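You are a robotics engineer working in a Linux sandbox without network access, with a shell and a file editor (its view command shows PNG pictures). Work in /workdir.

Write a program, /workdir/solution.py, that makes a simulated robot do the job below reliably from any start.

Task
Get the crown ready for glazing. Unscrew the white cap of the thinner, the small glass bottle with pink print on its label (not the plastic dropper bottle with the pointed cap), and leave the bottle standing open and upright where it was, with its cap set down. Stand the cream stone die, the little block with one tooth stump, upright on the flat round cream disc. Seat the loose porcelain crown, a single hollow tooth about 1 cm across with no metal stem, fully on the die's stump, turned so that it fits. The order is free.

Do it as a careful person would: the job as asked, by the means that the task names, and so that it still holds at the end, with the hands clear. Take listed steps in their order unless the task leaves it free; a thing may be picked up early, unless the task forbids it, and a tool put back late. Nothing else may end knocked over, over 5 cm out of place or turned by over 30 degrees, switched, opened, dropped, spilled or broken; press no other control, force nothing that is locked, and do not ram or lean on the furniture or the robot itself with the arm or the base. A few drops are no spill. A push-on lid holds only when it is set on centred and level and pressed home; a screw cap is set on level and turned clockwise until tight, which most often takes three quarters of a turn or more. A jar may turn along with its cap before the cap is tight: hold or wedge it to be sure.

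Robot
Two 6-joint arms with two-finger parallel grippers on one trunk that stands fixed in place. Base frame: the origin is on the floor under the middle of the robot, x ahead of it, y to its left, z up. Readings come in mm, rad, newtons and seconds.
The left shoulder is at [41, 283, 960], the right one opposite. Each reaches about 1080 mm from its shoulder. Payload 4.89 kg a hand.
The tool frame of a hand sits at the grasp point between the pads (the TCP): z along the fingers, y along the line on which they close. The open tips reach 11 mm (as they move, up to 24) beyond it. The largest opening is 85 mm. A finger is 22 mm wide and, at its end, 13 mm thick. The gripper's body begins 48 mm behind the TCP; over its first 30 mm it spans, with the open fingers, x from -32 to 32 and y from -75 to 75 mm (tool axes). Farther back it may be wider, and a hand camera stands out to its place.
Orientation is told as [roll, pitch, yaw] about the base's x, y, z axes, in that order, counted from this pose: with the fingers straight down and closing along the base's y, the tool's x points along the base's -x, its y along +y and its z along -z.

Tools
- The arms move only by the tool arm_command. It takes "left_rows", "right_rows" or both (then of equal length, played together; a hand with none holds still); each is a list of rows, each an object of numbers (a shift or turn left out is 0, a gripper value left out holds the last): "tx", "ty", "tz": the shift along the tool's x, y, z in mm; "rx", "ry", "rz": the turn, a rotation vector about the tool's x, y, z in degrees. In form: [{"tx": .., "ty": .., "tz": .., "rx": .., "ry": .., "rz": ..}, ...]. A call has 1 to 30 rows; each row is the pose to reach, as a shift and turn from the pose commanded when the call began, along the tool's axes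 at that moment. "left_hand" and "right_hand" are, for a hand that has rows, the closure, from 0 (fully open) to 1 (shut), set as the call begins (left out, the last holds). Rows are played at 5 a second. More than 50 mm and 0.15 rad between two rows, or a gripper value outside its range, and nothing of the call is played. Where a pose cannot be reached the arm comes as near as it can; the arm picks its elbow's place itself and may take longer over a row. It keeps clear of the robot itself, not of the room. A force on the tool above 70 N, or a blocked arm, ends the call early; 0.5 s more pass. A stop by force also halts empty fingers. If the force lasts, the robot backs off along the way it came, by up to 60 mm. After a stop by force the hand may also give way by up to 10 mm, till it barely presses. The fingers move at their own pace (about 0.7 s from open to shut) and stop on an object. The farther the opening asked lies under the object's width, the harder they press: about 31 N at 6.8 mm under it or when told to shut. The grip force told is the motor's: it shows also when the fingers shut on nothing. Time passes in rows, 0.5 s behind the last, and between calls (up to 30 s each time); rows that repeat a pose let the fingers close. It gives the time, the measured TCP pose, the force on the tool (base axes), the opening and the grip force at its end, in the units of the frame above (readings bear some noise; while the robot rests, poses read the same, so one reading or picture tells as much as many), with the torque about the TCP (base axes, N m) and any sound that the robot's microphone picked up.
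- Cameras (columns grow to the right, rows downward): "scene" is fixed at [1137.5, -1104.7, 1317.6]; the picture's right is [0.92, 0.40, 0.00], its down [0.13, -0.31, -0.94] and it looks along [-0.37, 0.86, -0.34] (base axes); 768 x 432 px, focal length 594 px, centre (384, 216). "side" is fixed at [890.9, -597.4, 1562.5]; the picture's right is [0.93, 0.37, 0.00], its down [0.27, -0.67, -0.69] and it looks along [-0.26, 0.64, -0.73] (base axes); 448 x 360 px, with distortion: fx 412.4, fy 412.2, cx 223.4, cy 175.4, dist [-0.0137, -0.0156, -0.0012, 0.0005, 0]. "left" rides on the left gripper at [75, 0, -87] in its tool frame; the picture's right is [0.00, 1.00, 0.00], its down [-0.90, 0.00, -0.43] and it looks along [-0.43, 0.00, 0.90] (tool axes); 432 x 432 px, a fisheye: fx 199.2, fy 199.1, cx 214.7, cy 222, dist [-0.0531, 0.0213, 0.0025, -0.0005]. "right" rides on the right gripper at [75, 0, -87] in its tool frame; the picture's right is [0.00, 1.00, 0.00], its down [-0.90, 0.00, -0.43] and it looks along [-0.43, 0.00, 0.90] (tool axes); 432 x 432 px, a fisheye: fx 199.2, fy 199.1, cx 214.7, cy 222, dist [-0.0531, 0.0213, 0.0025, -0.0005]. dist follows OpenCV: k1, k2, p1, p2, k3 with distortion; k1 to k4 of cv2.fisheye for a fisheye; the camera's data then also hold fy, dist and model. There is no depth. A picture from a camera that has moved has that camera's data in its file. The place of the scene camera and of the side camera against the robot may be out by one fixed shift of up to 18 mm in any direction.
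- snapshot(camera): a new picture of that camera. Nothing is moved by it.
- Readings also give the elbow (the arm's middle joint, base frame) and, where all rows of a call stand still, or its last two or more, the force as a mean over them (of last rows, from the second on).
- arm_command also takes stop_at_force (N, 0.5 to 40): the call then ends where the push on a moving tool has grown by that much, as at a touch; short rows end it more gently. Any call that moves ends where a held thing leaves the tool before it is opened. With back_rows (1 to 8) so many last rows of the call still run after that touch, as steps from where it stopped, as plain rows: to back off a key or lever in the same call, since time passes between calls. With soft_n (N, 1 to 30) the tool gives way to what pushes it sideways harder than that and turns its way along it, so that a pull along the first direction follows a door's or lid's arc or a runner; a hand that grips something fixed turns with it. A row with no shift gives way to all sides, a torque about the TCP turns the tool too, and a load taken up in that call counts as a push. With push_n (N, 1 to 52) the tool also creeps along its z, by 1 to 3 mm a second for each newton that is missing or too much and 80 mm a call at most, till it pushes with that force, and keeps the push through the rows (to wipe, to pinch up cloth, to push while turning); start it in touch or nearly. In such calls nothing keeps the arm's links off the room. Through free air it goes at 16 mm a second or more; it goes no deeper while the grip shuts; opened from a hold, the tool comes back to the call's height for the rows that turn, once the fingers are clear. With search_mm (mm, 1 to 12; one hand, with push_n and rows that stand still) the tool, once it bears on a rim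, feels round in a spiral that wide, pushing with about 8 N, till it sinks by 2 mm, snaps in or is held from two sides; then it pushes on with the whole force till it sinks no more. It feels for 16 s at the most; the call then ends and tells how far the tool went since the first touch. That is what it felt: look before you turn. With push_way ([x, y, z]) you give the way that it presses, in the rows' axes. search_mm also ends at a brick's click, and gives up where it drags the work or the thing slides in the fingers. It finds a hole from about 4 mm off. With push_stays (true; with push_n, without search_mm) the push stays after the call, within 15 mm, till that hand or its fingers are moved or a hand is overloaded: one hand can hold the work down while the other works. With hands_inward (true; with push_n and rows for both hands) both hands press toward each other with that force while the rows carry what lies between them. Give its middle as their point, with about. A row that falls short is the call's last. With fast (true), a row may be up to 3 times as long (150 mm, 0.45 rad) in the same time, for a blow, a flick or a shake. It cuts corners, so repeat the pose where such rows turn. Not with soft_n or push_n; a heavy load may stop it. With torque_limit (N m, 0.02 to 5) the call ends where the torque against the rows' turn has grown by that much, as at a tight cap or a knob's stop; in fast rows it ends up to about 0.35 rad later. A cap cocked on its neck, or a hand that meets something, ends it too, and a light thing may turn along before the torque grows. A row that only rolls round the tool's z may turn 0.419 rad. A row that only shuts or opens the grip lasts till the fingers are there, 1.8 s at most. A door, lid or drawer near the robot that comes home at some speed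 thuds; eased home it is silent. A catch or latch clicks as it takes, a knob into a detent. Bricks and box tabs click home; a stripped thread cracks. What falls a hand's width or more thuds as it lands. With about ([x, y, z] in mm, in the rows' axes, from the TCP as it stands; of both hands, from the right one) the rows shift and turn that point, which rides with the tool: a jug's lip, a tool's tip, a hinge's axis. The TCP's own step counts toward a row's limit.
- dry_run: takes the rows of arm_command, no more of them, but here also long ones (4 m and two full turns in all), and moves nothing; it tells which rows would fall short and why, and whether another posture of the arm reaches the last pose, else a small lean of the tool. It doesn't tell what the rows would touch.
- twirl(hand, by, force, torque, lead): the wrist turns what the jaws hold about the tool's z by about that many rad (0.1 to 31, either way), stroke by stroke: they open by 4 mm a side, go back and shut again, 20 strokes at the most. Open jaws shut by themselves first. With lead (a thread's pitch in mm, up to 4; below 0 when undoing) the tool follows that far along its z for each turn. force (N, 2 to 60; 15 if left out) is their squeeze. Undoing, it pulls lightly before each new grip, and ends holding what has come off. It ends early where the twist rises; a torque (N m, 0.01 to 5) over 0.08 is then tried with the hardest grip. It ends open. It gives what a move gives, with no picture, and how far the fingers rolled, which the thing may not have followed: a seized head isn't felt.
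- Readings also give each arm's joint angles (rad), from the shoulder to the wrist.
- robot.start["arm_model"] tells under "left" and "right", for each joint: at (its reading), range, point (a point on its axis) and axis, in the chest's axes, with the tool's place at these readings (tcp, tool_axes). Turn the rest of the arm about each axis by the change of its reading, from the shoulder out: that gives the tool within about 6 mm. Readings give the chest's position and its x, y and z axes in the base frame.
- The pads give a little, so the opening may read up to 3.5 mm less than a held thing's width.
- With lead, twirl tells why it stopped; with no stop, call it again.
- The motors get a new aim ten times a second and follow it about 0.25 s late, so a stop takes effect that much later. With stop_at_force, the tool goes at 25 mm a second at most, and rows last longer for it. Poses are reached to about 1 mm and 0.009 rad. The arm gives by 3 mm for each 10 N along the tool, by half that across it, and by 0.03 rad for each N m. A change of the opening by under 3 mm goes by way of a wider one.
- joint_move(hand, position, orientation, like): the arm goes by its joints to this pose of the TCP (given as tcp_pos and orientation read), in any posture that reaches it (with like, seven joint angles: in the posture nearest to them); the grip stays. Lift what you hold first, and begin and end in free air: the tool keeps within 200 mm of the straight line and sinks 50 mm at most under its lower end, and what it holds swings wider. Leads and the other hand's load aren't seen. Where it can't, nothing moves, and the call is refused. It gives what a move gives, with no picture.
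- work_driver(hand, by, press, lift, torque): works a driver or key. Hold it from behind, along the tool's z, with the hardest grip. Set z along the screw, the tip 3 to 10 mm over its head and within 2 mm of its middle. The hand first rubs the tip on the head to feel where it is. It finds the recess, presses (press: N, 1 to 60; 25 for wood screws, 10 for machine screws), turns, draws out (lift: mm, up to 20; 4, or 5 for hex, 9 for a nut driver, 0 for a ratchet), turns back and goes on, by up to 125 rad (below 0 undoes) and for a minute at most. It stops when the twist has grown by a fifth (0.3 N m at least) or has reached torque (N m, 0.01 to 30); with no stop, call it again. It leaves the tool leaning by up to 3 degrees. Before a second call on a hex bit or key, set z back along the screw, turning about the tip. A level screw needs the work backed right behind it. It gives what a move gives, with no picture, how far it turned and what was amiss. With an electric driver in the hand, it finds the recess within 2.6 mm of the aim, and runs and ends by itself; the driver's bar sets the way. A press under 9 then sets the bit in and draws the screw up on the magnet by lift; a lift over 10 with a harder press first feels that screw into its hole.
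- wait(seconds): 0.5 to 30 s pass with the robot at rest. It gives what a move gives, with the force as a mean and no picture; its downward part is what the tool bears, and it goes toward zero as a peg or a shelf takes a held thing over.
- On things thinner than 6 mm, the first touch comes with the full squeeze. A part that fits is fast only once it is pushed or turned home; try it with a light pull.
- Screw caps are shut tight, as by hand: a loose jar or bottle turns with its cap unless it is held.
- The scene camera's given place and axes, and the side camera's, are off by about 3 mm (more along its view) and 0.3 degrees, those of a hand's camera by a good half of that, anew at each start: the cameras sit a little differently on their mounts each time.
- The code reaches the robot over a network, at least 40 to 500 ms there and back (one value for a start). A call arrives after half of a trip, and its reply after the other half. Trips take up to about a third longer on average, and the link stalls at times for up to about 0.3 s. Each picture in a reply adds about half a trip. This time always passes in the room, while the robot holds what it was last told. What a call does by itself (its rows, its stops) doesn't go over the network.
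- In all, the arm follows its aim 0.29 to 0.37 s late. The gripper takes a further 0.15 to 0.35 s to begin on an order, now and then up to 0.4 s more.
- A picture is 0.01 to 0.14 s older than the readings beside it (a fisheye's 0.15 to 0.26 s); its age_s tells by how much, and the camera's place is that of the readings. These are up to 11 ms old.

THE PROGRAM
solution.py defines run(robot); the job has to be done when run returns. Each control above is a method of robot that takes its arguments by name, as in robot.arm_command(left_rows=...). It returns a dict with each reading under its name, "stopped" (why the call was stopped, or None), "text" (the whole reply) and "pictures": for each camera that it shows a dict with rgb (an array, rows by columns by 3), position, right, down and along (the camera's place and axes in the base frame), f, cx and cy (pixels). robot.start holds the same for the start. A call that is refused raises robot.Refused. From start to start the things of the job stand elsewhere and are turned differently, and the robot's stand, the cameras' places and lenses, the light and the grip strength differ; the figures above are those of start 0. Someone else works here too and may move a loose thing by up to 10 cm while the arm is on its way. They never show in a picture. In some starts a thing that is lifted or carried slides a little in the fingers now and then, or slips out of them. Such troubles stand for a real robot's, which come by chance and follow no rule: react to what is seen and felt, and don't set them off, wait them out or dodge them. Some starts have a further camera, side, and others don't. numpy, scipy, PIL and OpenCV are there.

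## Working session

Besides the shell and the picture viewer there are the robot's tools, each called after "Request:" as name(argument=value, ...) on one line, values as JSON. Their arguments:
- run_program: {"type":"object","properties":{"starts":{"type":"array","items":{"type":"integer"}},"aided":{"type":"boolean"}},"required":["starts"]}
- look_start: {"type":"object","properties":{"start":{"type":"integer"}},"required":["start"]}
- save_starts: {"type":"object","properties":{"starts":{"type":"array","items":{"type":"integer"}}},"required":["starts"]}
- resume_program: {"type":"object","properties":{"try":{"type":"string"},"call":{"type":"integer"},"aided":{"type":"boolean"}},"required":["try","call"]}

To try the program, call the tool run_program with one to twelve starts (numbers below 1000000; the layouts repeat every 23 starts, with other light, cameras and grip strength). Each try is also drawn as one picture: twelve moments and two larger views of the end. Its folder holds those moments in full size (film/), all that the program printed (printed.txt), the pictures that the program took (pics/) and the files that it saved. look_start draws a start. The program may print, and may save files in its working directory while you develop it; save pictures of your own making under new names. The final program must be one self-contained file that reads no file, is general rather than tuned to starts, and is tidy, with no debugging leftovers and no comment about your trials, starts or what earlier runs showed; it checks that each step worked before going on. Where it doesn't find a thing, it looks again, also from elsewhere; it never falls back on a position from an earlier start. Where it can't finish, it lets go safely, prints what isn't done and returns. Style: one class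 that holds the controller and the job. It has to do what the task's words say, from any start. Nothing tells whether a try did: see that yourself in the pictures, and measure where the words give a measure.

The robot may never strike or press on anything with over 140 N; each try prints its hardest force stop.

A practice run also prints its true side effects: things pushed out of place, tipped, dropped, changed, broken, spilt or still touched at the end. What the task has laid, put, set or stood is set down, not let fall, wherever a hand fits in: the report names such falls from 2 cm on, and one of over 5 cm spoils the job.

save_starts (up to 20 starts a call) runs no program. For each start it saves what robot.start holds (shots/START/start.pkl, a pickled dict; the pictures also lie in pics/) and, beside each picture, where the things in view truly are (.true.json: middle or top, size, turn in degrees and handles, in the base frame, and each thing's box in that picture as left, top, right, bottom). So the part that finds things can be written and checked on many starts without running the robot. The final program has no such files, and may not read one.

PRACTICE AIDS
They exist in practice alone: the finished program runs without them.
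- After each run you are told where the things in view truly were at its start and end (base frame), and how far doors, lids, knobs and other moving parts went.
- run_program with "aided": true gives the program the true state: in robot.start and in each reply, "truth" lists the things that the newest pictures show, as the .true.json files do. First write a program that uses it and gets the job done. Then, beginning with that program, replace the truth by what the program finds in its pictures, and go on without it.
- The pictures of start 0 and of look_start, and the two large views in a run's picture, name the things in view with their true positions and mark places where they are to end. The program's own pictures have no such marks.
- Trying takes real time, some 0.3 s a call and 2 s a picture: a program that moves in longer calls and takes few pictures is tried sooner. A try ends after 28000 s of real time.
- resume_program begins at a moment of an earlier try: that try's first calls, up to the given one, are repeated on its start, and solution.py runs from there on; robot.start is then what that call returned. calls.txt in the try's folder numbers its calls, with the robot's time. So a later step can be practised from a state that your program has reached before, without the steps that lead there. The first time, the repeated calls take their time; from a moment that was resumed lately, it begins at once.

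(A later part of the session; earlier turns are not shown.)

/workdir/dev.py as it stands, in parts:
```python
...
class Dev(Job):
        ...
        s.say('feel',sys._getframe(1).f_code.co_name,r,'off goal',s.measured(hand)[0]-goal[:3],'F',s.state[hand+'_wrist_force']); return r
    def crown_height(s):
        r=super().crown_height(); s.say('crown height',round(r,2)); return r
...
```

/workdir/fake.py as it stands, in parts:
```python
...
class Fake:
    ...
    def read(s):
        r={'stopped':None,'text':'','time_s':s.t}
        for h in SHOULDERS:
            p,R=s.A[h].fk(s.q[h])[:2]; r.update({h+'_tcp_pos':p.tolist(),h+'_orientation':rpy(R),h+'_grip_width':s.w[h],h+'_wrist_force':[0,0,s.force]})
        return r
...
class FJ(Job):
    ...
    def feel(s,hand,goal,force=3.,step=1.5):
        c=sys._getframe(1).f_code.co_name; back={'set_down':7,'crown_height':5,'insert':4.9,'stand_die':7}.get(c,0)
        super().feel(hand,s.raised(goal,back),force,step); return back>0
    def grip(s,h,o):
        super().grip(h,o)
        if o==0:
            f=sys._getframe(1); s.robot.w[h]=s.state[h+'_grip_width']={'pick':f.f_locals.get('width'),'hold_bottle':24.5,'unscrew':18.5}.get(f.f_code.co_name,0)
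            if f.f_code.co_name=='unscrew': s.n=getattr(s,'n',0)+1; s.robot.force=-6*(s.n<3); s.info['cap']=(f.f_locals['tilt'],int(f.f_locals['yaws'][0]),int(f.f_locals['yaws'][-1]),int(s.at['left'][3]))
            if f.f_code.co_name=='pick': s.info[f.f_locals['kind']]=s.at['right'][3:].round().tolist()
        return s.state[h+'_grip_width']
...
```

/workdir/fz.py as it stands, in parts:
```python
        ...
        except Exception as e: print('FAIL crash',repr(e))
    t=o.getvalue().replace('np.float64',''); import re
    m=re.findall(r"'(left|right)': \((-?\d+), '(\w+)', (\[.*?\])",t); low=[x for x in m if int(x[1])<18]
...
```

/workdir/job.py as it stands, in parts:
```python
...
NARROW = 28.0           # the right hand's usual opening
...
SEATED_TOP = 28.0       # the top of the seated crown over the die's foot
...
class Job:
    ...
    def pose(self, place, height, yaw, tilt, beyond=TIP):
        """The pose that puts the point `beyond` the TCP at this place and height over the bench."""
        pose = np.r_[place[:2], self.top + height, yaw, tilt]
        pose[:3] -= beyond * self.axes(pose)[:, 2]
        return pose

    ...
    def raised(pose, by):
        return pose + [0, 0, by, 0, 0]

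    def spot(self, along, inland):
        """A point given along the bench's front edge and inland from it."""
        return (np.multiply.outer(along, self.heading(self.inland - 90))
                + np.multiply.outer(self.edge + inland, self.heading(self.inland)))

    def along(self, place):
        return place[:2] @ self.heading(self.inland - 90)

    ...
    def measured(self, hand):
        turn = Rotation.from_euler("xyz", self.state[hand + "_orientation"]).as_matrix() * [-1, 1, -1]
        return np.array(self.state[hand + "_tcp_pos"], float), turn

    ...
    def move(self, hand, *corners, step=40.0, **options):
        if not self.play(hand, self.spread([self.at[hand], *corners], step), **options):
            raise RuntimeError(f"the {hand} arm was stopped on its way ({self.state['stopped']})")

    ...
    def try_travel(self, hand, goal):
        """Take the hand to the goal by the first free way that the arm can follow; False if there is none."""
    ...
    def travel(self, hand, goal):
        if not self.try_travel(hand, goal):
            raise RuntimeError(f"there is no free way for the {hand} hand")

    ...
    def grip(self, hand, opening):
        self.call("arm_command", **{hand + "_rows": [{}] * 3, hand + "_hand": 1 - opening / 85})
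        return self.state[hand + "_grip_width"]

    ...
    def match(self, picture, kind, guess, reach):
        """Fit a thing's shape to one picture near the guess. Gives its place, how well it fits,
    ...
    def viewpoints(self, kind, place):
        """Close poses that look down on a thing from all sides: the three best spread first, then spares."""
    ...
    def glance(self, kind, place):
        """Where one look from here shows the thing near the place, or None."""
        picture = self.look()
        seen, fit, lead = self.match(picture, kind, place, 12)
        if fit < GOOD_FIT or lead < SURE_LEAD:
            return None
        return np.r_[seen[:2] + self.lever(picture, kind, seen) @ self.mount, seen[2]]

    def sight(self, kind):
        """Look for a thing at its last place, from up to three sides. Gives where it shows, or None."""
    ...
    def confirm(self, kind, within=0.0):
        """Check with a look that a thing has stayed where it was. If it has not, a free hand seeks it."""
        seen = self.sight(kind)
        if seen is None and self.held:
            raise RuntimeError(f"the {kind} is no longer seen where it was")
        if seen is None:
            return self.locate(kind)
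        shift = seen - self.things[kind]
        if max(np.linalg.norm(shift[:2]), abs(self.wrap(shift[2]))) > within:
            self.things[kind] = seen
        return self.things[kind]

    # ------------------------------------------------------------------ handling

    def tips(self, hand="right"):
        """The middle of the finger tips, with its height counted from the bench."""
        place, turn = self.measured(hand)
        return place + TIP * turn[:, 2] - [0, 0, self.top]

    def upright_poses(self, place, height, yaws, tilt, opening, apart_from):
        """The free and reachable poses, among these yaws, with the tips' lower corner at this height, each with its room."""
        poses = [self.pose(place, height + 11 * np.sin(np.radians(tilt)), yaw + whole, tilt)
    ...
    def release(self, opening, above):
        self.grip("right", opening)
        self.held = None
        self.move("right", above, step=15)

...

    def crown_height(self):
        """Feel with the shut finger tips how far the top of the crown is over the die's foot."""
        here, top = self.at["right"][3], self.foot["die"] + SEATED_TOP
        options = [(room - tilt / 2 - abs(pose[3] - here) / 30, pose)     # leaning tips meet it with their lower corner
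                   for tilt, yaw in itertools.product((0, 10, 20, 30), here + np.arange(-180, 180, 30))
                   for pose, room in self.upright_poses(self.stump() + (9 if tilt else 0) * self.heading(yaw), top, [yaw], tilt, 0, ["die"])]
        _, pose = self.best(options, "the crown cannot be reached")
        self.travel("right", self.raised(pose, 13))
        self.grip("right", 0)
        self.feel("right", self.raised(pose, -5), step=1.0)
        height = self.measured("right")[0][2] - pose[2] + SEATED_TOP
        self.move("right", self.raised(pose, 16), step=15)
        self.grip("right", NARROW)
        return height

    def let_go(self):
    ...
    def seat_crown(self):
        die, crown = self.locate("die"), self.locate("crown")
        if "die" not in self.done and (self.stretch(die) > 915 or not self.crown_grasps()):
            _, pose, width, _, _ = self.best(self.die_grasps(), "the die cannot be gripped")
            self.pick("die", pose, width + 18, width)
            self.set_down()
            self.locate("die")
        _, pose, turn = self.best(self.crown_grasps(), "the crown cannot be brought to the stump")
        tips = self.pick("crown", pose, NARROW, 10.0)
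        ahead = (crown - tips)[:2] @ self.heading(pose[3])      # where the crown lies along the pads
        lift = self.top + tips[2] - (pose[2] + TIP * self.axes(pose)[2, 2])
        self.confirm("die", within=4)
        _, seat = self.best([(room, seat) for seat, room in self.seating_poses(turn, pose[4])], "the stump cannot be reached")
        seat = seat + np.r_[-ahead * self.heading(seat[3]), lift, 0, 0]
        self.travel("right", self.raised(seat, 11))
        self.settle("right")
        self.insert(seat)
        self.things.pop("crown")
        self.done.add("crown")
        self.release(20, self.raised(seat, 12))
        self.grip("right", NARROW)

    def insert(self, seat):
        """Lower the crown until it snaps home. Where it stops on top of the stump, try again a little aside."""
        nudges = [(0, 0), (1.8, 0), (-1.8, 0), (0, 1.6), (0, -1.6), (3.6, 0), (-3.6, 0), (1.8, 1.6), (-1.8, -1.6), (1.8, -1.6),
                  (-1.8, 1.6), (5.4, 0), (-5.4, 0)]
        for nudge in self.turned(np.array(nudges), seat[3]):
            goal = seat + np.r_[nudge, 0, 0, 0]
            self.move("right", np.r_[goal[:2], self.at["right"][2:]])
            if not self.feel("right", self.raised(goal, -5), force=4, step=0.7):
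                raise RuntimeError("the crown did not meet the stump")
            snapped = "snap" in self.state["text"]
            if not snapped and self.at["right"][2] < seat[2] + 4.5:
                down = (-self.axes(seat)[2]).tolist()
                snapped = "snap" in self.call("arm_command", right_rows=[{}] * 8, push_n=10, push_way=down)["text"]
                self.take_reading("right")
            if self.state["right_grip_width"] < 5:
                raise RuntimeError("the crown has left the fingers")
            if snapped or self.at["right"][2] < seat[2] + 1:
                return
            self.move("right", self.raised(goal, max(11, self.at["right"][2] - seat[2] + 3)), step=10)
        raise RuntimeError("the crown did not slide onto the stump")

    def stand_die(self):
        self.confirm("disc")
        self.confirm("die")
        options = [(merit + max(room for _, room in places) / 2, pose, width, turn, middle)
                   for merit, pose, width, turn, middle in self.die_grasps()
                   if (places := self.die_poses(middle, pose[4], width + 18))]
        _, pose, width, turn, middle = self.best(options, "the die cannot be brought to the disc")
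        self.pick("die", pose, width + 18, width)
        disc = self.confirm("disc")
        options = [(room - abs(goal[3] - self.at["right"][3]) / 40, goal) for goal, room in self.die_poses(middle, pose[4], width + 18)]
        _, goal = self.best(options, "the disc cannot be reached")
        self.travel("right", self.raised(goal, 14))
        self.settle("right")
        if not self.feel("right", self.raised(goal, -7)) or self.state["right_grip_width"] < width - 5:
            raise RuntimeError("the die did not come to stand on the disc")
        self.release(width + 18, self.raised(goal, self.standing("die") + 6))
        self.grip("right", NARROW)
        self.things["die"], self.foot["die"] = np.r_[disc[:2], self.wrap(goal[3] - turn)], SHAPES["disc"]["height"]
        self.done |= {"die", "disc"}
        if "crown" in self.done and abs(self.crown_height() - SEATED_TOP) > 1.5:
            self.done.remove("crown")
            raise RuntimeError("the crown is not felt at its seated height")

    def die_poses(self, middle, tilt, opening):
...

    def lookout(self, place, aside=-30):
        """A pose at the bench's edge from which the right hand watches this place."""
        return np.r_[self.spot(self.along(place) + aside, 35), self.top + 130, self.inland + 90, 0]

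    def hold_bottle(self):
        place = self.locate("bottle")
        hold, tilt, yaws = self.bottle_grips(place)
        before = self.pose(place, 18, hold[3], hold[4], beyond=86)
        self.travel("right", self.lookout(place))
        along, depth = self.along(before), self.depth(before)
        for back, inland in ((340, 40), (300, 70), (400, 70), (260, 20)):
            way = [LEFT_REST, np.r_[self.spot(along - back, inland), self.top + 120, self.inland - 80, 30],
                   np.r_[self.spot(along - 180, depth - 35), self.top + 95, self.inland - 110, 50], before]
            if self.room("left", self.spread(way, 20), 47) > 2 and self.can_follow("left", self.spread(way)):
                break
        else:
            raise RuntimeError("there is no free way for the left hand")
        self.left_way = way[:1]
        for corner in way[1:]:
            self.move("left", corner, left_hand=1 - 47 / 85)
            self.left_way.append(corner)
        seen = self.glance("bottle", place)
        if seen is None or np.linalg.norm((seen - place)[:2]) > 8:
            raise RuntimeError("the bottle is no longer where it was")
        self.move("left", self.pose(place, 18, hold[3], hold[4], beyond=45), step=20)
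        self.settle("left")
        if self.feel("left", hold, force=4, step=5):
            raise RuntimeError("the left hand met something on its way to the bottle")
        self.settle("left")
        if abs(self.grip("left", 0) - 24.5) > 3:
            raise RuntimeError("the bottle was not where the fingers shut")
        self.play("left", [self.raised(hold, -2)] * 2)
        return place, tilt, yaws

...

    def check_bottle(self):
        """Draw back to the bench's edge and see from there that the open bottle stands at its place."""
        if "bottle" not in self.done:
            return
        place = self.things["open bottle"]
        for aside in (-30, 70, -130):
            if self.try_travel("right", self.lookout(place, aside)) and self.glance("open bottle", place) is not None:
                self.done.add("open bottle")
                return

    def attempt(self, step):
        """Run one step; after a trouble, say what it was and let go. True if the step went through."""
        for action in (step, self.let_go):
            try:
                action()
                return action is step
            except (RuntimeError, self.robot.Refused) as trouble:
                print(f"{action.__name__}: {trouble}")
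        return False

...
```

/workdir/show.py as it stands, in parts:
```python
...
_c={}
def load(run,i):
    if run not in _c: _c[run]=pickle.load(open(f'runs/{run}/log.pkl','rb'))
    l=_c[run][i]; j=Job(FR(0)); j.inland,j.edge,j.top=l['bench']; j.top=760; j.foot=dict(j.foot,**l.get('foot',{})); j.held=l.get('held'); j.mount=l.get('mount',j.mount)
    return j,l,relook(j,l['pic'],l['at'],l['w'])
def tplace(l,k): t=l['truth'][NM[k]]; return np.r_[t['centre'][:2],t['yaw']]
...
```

```bash
cd /workdir; python - <<'E'
s=open('job.py').read()
def rep(a,b,n=1):
    global s
    assert s.count(a)==n,(s.count(a),a); s=s.replace(a,b)
rep('''        seen = self.sight(kind)
        if seen is None and self.held:
''','''        if self.held and not self.viewpoints(kind, self.things[kind]):
            return self.things[kind]
        seen = self.sight(kind)
        if seen is None and self.held:
''')
a=s.index('    def lookout(self, place, aside=-30):'); b=s.index('    def hold_bottle(self):')
s=s[:a]+s[b:]
rep('''    # ------------------------------------------------------------------ handling
''','''    def lookout(self, place, aside=-30):
        """A pose at the bench's edge from which the right hand watches this place."""
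        return np.r_[self.spot(self.along(place) + aside, 35), self.top + 130, self.inland + 90, 0]

    def stands(self, kind):
        """Draw back to the bench's edge and see from there whether a thing stands at its place."""
        place = self.things[kind]
        return any(self.try_travel("right", self.lookout(place, aside)) and self.glance(kind, place) is not None
                   for aside in (-30, -130, 70))

    # ------------------------------------------------------------------ handling
''')
a=s.index('    def check_bottle(self):'); b=s.index('    def attempt(self, step):')
s=s[:a]+'''    def check_bottle(self):
        if "bottle" in self.done and self.stands("open bottle"):
            self.done.add("open bottle")

'''+s[b:]
rep('''        self.insert(seat)
''','''        snapped = self.insert(seat)
''')
rep('''        self.release(20, self.raised(seat, 12))
        self.grip("right", NARROW)
''','''        self.release(20, self.raised(seat, 12))
        self.grip("right", NARROW)
        if not snapped:
            self.check_crown()
''')
rep('''"""Lower the crown until it snaps home. Where it stops on top of the stump, try again a little aside."""''','''"""Lower the crown until it is home; True if it snapped in. Where it stops short, try again a little aside."""''')
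rep('''            if snapped or self.at["right"][2] < seat[2] + 1:
                return
''','''            if snapped or abs(self.at["right"][2] - seat[2]) < 1:
                return snapped
''')
rep('''        self.done |= {"die", "disc"}
        if "crown" in self.done and abs(self.crown_height() - SEATED_TOP) > 1.5:
            self.done.remove("crown")
            raise RuntimeError("the crown is not felt at its seated height")
''','''        if not self.stands("disc"):
            self.foot["die"] = 0.0
            raise RuntimeError("the disc is not seen under the die")
        self.done |= {"die", "disc"}
        if "crown" in self.done:
            self.check_crown()
''')
rep('''    def crown_height(self):
        """Feel with the shut finger tips how far the top of the crown is over the die's foot."""''','''    def check_crown(self):
        """Feel with the shut finger tips whether the crown's top is as high as when it is fully seated."""''')
rep('''        height = self.measured("right")[0][2] - pose[2] + SEATED_TOP
        self.move("right", self.raised(pose, 16), step=15)
        self.grip("right", NARROW)
        return height
''','''        miss = self.measured("right")[0][2] - pose[2]
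        self.move("right", self.raised(pose, 16), step=15)
        self.grip("right", NARROW)
        if abs(miss) > 1.5:
            self.done.remove("crown")
            raise RuntimeError("the crown is not felt at its seated height")
''')
open('job.py','w').write(s)
s=open('fake.py').read()
rep("'crown_height':5","'check_crown':5")
open('fake.py','w').write(s)
s=open('dev.py').read()
a=s.index('    def crown_height(s):'); b=s.index('    def grip(s,h,o):')
s=s[:a]+s[b:]
open('dev.py','w').write(s)
E
cat > cal3.py <<'E'
from show import *
import glob,show
for f in sorted(glob.glob('runs/019*/log.pkl')):
    run=f.split('/')[1]; show._c.clear(); j,l,p=load(run,-1); g=tplace(l,'disc'); r=j.match(p,'disc',g,12); print(round(j.along(g)-j.along(p['position'])),round(float(r[1]),2),(r[0]-g)[:2].round(),end=' | ')
E
python cal3.py; export OMP_NUM_THREADS=1; python -u fake.py 0 1 2 3 4 5 6 7 8 9 10 11 > f1.out 2>&1 & python -u fake.py 12 13 14 15 16 17 18 19 20 21 22 > f2.out 2>&1; wait; cat f1.out f2.out | sed 's/np.float64//g; s/\.0//g' | cut -c1-260
```

```text
19 1.05 [1. 1.] | 98 1.09 [-0.  1.] | 123 1.05 [-1. -0.] | 210 0.1 [-25.   2.] | 123 0.77 [-3. -1.] | -45 1.02 [ 1. -0.] | 69 1.03 [-1.  0.] | -14 1.06 [ 3. -1.] | 156 0.59 [1. 2.] | 133 0.98 [-2.  1.] | 57 1.09 [-1. -1.] | 134 0.92 [ 0. -0.] | 0  {'crown': [45, 0], 'die': [44, 10], 'cap': (12, 75, 145, -70)} lamp {'left': (69, 'open_thinner', [639, 101, 856]), 'right': (34, 'seat_crown', [665, 71, 806])} arms (47, 'open_thinner') t 238 calls 147 pics 25 cpu 9
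   from [574.2  95.2 815.5  49.    0. ] to [574.2  95.2 825.   49.    0. ] check_crown held None rooms 4.196729285073843 12 low True False {'die': array([579.,  86., -41.]), 'disc': array([ 784., -159.,    0.]), 'bottle': array([884., -64.,   0.])}
   FAIL seat_crown there is no free way for the right hand
   NOT DONE
1  {'crown': [45, 0]} lamp {'left': (120, 'prepare', [514, 200, 1094]), 'right': (33, 'seat_crown', [706, 79, 806])} arms (176, 'prepare') t 86 calls 56 pics 15 cpu 3
   from [655.8 224.8 815.5 -87.    0. ] to [655.8 224.7 825.  -87.    0. ] check_crown held None rooms 4.194695855344776 12 low True False {'die': array([ 646.,  228., -177.]), 'disc': array([ 909., -129.,    0.]), 'bottle': array([884.,   7.,   0.])}
   FAIL seat_crown there is no free way for the right hand
   NOT DONE
2  {'crown': [45, 0]} lamp {'left': (136, 'prepare', [496, 241, 1070]), 'right': (28, 'seat_crown', [656, 225, 815])} arms (172, 'seat_crown') t 94 calls 56 pics 15 cpu 4
3  {'crown': [45, 0], 'die': [-5, 0], 'cap': (18, 45, 90, -100)} lamp {'left': (69, 'open_thinner', [763, 161, 852]), 'right': (34, 'seat_crown', [736, 141, 806])} arms (54, 'open_thinner') t 219 calls 146 pics 25 cpu 9
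4  {'crown': [45, 0], 'die': [-58, 0], 'cap': (12, 75, 145, -70)} lamp {'left': (58, 'prepare', [505, 223, 1066]), 'right': (34, 'seat_crown', [665, 141, 806])} arms (47, 'open_thinner') t 252 calls 150 pics 25 cpu 11
5  {'crown': [-45, 10], 'die': [31, 10], 'cap': (12, 35, 100, -110)} lamp {'left': (76, 'open_thinner', [734, 197, 853]), 'right': (30, 'seat_crown', [698, 179, 807])} arms (47, 'open_thinner') t 247 calls 148 pics 25 cpu 10
6  {'crown': [45, 0], 'die': [-146, 0], 'cap': (12, 75, 145, -70)} lamp {'left': (61, 'prepare', [504, 223, 1078]), 'right': (34, 'seat_crown', [665, 71, 806])} arms (47, 'open_thinner') t 245 calls 149 pics 25 cpu 10
   from [575.6 197.  815.5 -26.    0. ] to [575.6 197.  825.  -26.    0. ] check_crown held None rooms 4.196356327480089 12 low True False {'die': array([ 568.,  190., -116.]), 'disc': array([ 888., -173.,    0.]), 'bottle': array([849.,  42.,   0.])}
   FAIL seat_crown there is no free way for the right hand
   NOT DONE
7  {'crown': [45, 0]} lamp {'left': (123, 'prepare', [473, 282, 1080]), 'right': (32, 'seat_crown', [678, 185, 806])} arms (156, 'seat_crown') t 82 calls 55 pics 15 cpu 3
8  {'crown': [45, 0], 'die': [-35, 0], 'cap': (12, 75, 110, -70)} lamp {'left': (70, 'open_thinner', [710, 102, 855]), 'right': (34, 'seat_crown', [736, 71, 806])} arms (47, 'open_thinner') t 232 calls 149 pics 25 cpu 10
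9  {'crown': [45, 0], 'die': [32, 0], 'cap': (12, 75, 145, -70)} lamp {'left': (60, 'open_thinner', [674, 65, 855]), 'right': (34, 'seat_crown', [701, 35, 806])} arms (47, 'open_thinner') t 240 calls 148 pics 25 cpu 9
10  {'crown': [-45, 0], 'die': [30, 0], 'cap': (18, 45, 90, -100)} lamp {'left': (69, 'open_thinner', [763, 161, 852]), 'right': (34, 'seat_crown', [736, 141, 806])} arms (54, 'open_thinner') t 215 calls 146 pics 25 cpu 8
11  {'crown': [-45, 0], 'die': [91, 10], 'cap': (12, 75, 145, -70)} lamp {'left': (51, 'prepare', [510, 207, 1049]), 'right': (34, 'seat_crown', [665, 71, 806])} arms (47, 'open_thinner') t 235 calls 147 pics 25 cpu 9
   from [606.6 198.7 815.5  41.    0. ] to [606.6 198.7 825.   41.    0. ] check_crown held None rooms 4.196462949217448 12 low True False {'die': array([610., 189., -49.]), 'disc': array([ 747., -104.,    0.]), 'bottle': array([813., -64.,   0.])}
   FAIL seat_crown there is no free way for the right hand
   NOT DONE
12  {'crown': [45, 0]} lamp {'left': (92, 'prepare', [481, 267, 1016]), 'right': (29, 'seat_crown', [663, 102, 806])} arms (58, 'seat_crown') t 92 calls 56 pics 15 cpu 7
13  {'crown': [-45, 0], 'die': [-84, 0], 'cap': (12, 75, 145, -70)} lamp {'left': (52, 'prepare', [510, 208, 1058]), 'right': (34, 'seat_crown', [665, 71, 806])} arms (47, 'open_thinner') t 242 calls 149 pics 25 cpu 10
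14  {'crown': [45, 0], 'die': [-39, 0], 'cap': (12, 75, 130, -70)} lamp {'left': (79, 'open_thinner', [694, 123, 852]), 'right': (34, 'seat_crown', [701, 106, 806])} arms (47, 'open_thinner') t 223 calls 147 pics 25 cpu 9
15  {'crown': [45, 0], 'die': [-38, 0], 'cap': (12, 75, 145, -70)} lamp {'left': (37, 'prepare', [529, 155, 1080]), 'right': (34, 'seat_crown', [665, 70, 806])} arms (47, 'open_thinner') t 237 calls 147 pics 25 cpu 10
   from [707.5  -6.1 815.5  45.    0. ] to [707.5  -6.1 825.   45.    0. ] check_crown held None rooms 4.1972999966448015 12 low True False {'die': array([717.,  -2.,  45.]), 'disc': array([ 916., -178.,    0.]), 'bottle': array([884., -64.,   0.])}
   FAIL seat_crown there is no free way for the right hand
   NOT DONE
16  {'crown': [-45, 0]} lamp {'left': (79, 'prepare', [565, 254, 1034]), 'right': (34, 'seat_crown', [736, 70, 806])} arms (175, 'prepare') t 85 calls 55 pics 15 cpu 3
   from [564.2 149.8 815.5  84.    0. ] to [564.2 149.8 825.   84.    0. ] check_crown held None rooms 4.196784846742162 12 low True False {'die': array([569., 159.,  84.]), 'disc': array([ 912., -155.,    0.]), 'bottle': array([849., -28.,   0.])}
   FAIL seat_crown there is no free way for the right hand
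   NOT DONE
17  {'crown': [-45, 0]} lamp {'left': (98, 'prepare', [499, 234, 1060]), 'right': (34, 'seat_crown', [674, 110, 806])} arms (111, 'seat_crown') t 84 calls 55 pics 15 cpu 3
18  {'crown': [45, 0], 'die': [46, 0], 'cap': (12, 75, 145, -70)} lamp {'left': (79, 'open_thinner', [624, 122, 853]), 'right': (34, 'seat_crown', [630, 106, 806])} arms (47, 'open_thinner') t 231 calls 147 pics 25 cpu 9
19  {'crown': [-45, 0], 'die': [61, 0], 'cap': (12, 75, 130, -70)} lamp {'left': (56, 'prepare', [550, 279, 1014]), 'right': (34, 'seat_crown', [701, 106, 806])} arms (47, 'open_thinner') t 218 calls 147 pics 25 cpu 9
   from [639.5 130.7 815.5  41.    0. ] to [639.6 130.7 825.   41.    0. ] check_crown held None rooms 4.196157607950113 12 low True False {'die': array([643., 121., -49.]), 'disc': array([759., -11.,   0.]), 'bottle': array([884.,   7.,   0.])}
   FAIL seat_crown there is no free way for the right hand
   NOT DONE
20  {'crown': [45, 0]} lamp {'left': (128, 'prepare', [506, 219, 1002]), 'right': (32, 'seat_crown', [699, 136, 815])} arms (220, 'prepare') t 82 calls 55 pics 15 cpu 3
   from [738.    9.4 815.5  69.    0. ] to [738.    9.4 825.   69.    0. ] check_crown held None rooms 4.195351822929979 12 low True False {'die': array([745.,  17.,  69.]), 'disc': array([ 844., -238.,    0.]), 'bottle': array([884., -64.,   0.])}
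   FAIL seat_crown there is no free way for the right hand
   NOT DONE
21  {'crown': [-45, 0]} lamp {'left': (106, 'prepare', [526, 162, 1036]), 'right': (34, 'seat_crown', [736, 70, 805])} arms (176, 'prepare') t 90 calls 56 pics 15 cpu 4
   from [589.1 273.  815.5 -39.    0. ] to [589.1 273.  825.  -39.    0. ] check_crown held None rooms 4.204857155127911 12 low True False {'die': array([584., 282., 141.]), 'disc': array([ 875., -182.,    0.]), 'bottle': array([849.,  42.,   0.])}
   FAIL seat_crown there is no free way for the right hand
   NOT DONE
22  {'crown': [135, 0]} lamp {'left': (121, 'prepare', [475, 279, 1029]), 'right': (34, 'seat_crown', [701, 176, 806])} arms (109, 'seat_crown') t 97 calls 57 pics 15 cpu 4
```

```bash
cd /workdir; python - <<'E'
s=open('job.py').read()
def rep(a,b,n=1):
    global s
    assert s.count(a)==n,(s.count(a),a); s=s.replace(a,b)
rep('''        self.travel("right", self.raised(pose, 13))
''','''        self.travel("right", self.raised(pose, 3.5))
''')
rep('''        self.move("right", self.raised(pose, 16), step=15)
        self.grip("right", NARROW)
''','''        self.move("right", self.raised(pose, 3.5), step=15)
        self.grip("right", NARROW)
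''')
open('job.py','w').write(s)
E
export OMP_NUM_THREADS=1; python -u fake.py 0 1 2 3 4 5 6 7 8 9 10 11 > f1.out 2>&1 & python -u fake.py 12 13 14 15 16 17 18 19 20 21 22 > f2.out 2>&1; wait; cat f1.out f2.out | sed "s/np.float64//g; s/\.0//g; s/'//g" | cut -c1-220
```

```text
0  {crown: [45, 0], die: [44, 10], cap: (12, 75, 145, -70)} lamp {left: (69, open_thinner, [639, 101, 856]), right: (34, seat_crown, [665, 71, 806])} arms (47, open_thinner) t 234 calls 145 pics 25 cpu 10
1  {crown: [45, 0], die: [-48, 0], cap: (12, 75, 110, -70)} lamp {left: (69, open_thinner, [729, 88, 851]), right: (33, seat_crown, [706, 79, 806])} arms (47, open_thinner) t 222 calls 146 pics 25 cpu 9
2  {crown: [45, 0], die: [-4, 0], cap: (18, 45, 90, -100)} lamp {left: (69, open_thinner, [763, 161, 852]), right: (21, stand_die, [678, 184, 816])} arms (54, open_thinner) t 225 calls 147 pics 25 cpu 10
3  {crown: [45, 0], die: [-5, 0], cap: (18, 45, 90, -100)} lamp {left: (69, open_thinner, [763, 161, 852]), right: (34, seat_crown, [736, 141, 806])} arms (54, open_thinner) t 215 calls 146 pics 25 cpu 9
4  {crown: [45, 0], die: [-58, 0], cap: (12, 75, 145, -70)} lamp {left: (58, prepare, [505, 223, 1066]), right: (34, seat_crown, [665, 141, 806])} arms (47, open_thinner) t 246 calls 148 pics 25 cpu 12
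5  {crown: [-45, 10], die: [31, 10], cap: (12, 35, 100, -110)} lamp {left: (76, open_thinner, [734, 197, 853]), right: (30, seat_crown, [698, 179, 807])} arms (47, open_thinner) t 242 calls 148 pics 25 cpu 11
6  {crown: [45, 0], die: [-146, 0], cap: (12, 75, 145, -70)} lamp {left: (61, prepare, [504, 223, 1078]), right: (34, seat_crown, [665, 71, 806])} arms (47, open_thinner) t 240 calls 147 pics 25 cpu 11
7  {crown: [45, 0], die: [57, 0], cap: (12, 35, 100, -110)} lamp {left: (76, open_thinner, [734, 197, 852]), right: (32, seat_crown, [678, 185, 806])} arms (47, open_thinner) t 228 calls 147 pics 25 cpu 10
8  {crown: [45, 0], die: [-35, 0], cap: (12, 75, 110, -70)} lamp {left: (70, open_thinner, [710, 102, 855]), right: (34, seat_crown, [736, 71, 806])} arms (47, open_thinner) t 226 calls 147 pics 25 cpu 10
9  {crown: [45, 0], die: [32, 0], cap: (12, 75, 145, -70)} lamp {left: (60, open_thinner, [674, 65, 855]), right: (34, seat_crown, [701, 35, 806])} arms (47, open_thinner) t 236 calls 146 pics 25 cpu 12
10  {crown: [-45, 0], die: [30, 0], cap: (18, 45, 90, -100)} lamp {left: (69, open_thinner, [763, 161, 852]), right: (34, seat_crown, [736, 141, 806])} arms (54, open_thinner) t 211 calls 144 pics 25 cpu 10
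11  {crown: [-45, 0], die: [91, 10], cap: (12, 75, 145, -70)} lamp {left: (51, prepare, [510, 207, 1049]), right: (34, seat_crown, [665, 71, 806])} arms (47, open_thinner) t 231 calls 145 pics 25 cpu 11
12  {crown: [45, 0], die: [41, 0], cap: (12, 75, 145, -70)} lamp {left: (69, open_thinner, [658, 87, 852]), right: (20, stand_die, [667, 100, 816])} arms (47, open_thinner) t 237 calls 146 pics 25 cpu 14
13  {crown: [-45, 0], die: [-84, 0], cap: (12, 75, 145, -70)} lamp {left: (52, prepare, [510, 208, 1058]), right: (34, seat_crown, [665, 71, 806])} arms (47, open_thinner) t 238 calls 147 pics 25 cpu 11
14  {crown: [45, 0], die: [-39, 0], cap: (12, 75, 130, -70)} lamp {left: (79, open_thinner, [694, 123, 852]), right: (34, seat_crown, [701, 106, 806])} arms (47, open_thinner) t 219 calls 147 pics 25 cpu 9
15  {crown: [45, 0], die: [-38, 0], cap: (12, 75, 145, -70)} lamp {left: (37, prepare, [529, 155, 1080]), right: (34, seat_crown, [665, 70, 806])} arms (47, open_thinner) t 231 calls 145 pics 25 cpu 10
16  {crown: [-45, 0], die: [38, 0], cap: (12, 75, 110, -70)} lamp {left: (70, open_thinner, [709, 100, 855]), right: (34, seat_crown, [736, 70, 806])} arms (47, open_thinner) t 223 calls 145 pics 25 cpu 10
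17  {crown: [-45, 0], die: [77, 0], cap: (12, 75, 130, -70)} lamp {left: (78, open_thinner, [696, 122, 854]), right: (34, seat_crown, [674, 110, 806])} arms (47, open_thinner) t 226 calls 145 pics 25 cpu 11
18  {crown: [45, 0], die: [46, 0], cap: (12, 75, 145, -70)} lamp {left: (79, open_thinner, [624, 122, 853]), right: (34, seat_crown, [630, 106, 806])} arms (47, open_thinner) t 227 calls 145 pics 25 cpu 10
19  {crown: [-45, 0], die: [61, 0], cap: (12, 75, 130, -70)} lamp {left: (56, prepare, [550, 279, 1014]), right: (34, seat_crown, [701, 106, 806])} arms (47, open_thinner) t 213 calls 145 pics 25 cpu 9
20  {crown: [45, 0], die: [-56, 0], cap: (18, 45, 90, -100)} lamp {left: (69, open_thinner, [763, 161, 852]), right: (32, seat_crown, [699, 136, 815])} arms (54, open_thinner) t 212 calls 146 pics 25 cpu 9
21  {crown: [-45, 0], die: [62, 0], cap: (12, 75, 110, -70)} lamp {left: (70, open_thinner, [709, 100, 855]), right: (34, seat_crown, [736, 70, 805])} arms (47, open_thinner) t 226 calls 148 pics 25 cpu 11
22  {crown: [135, 0], die: [-46, 0], cap: (12, 35, 100, -110)} lamp {left: (76, open_thinner, [734, 197, 853]), right: (29, stand_die, [634, 214, 814])} arms (47, open_thinner) t 250 calls 150 pics 25 cpu 13
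```

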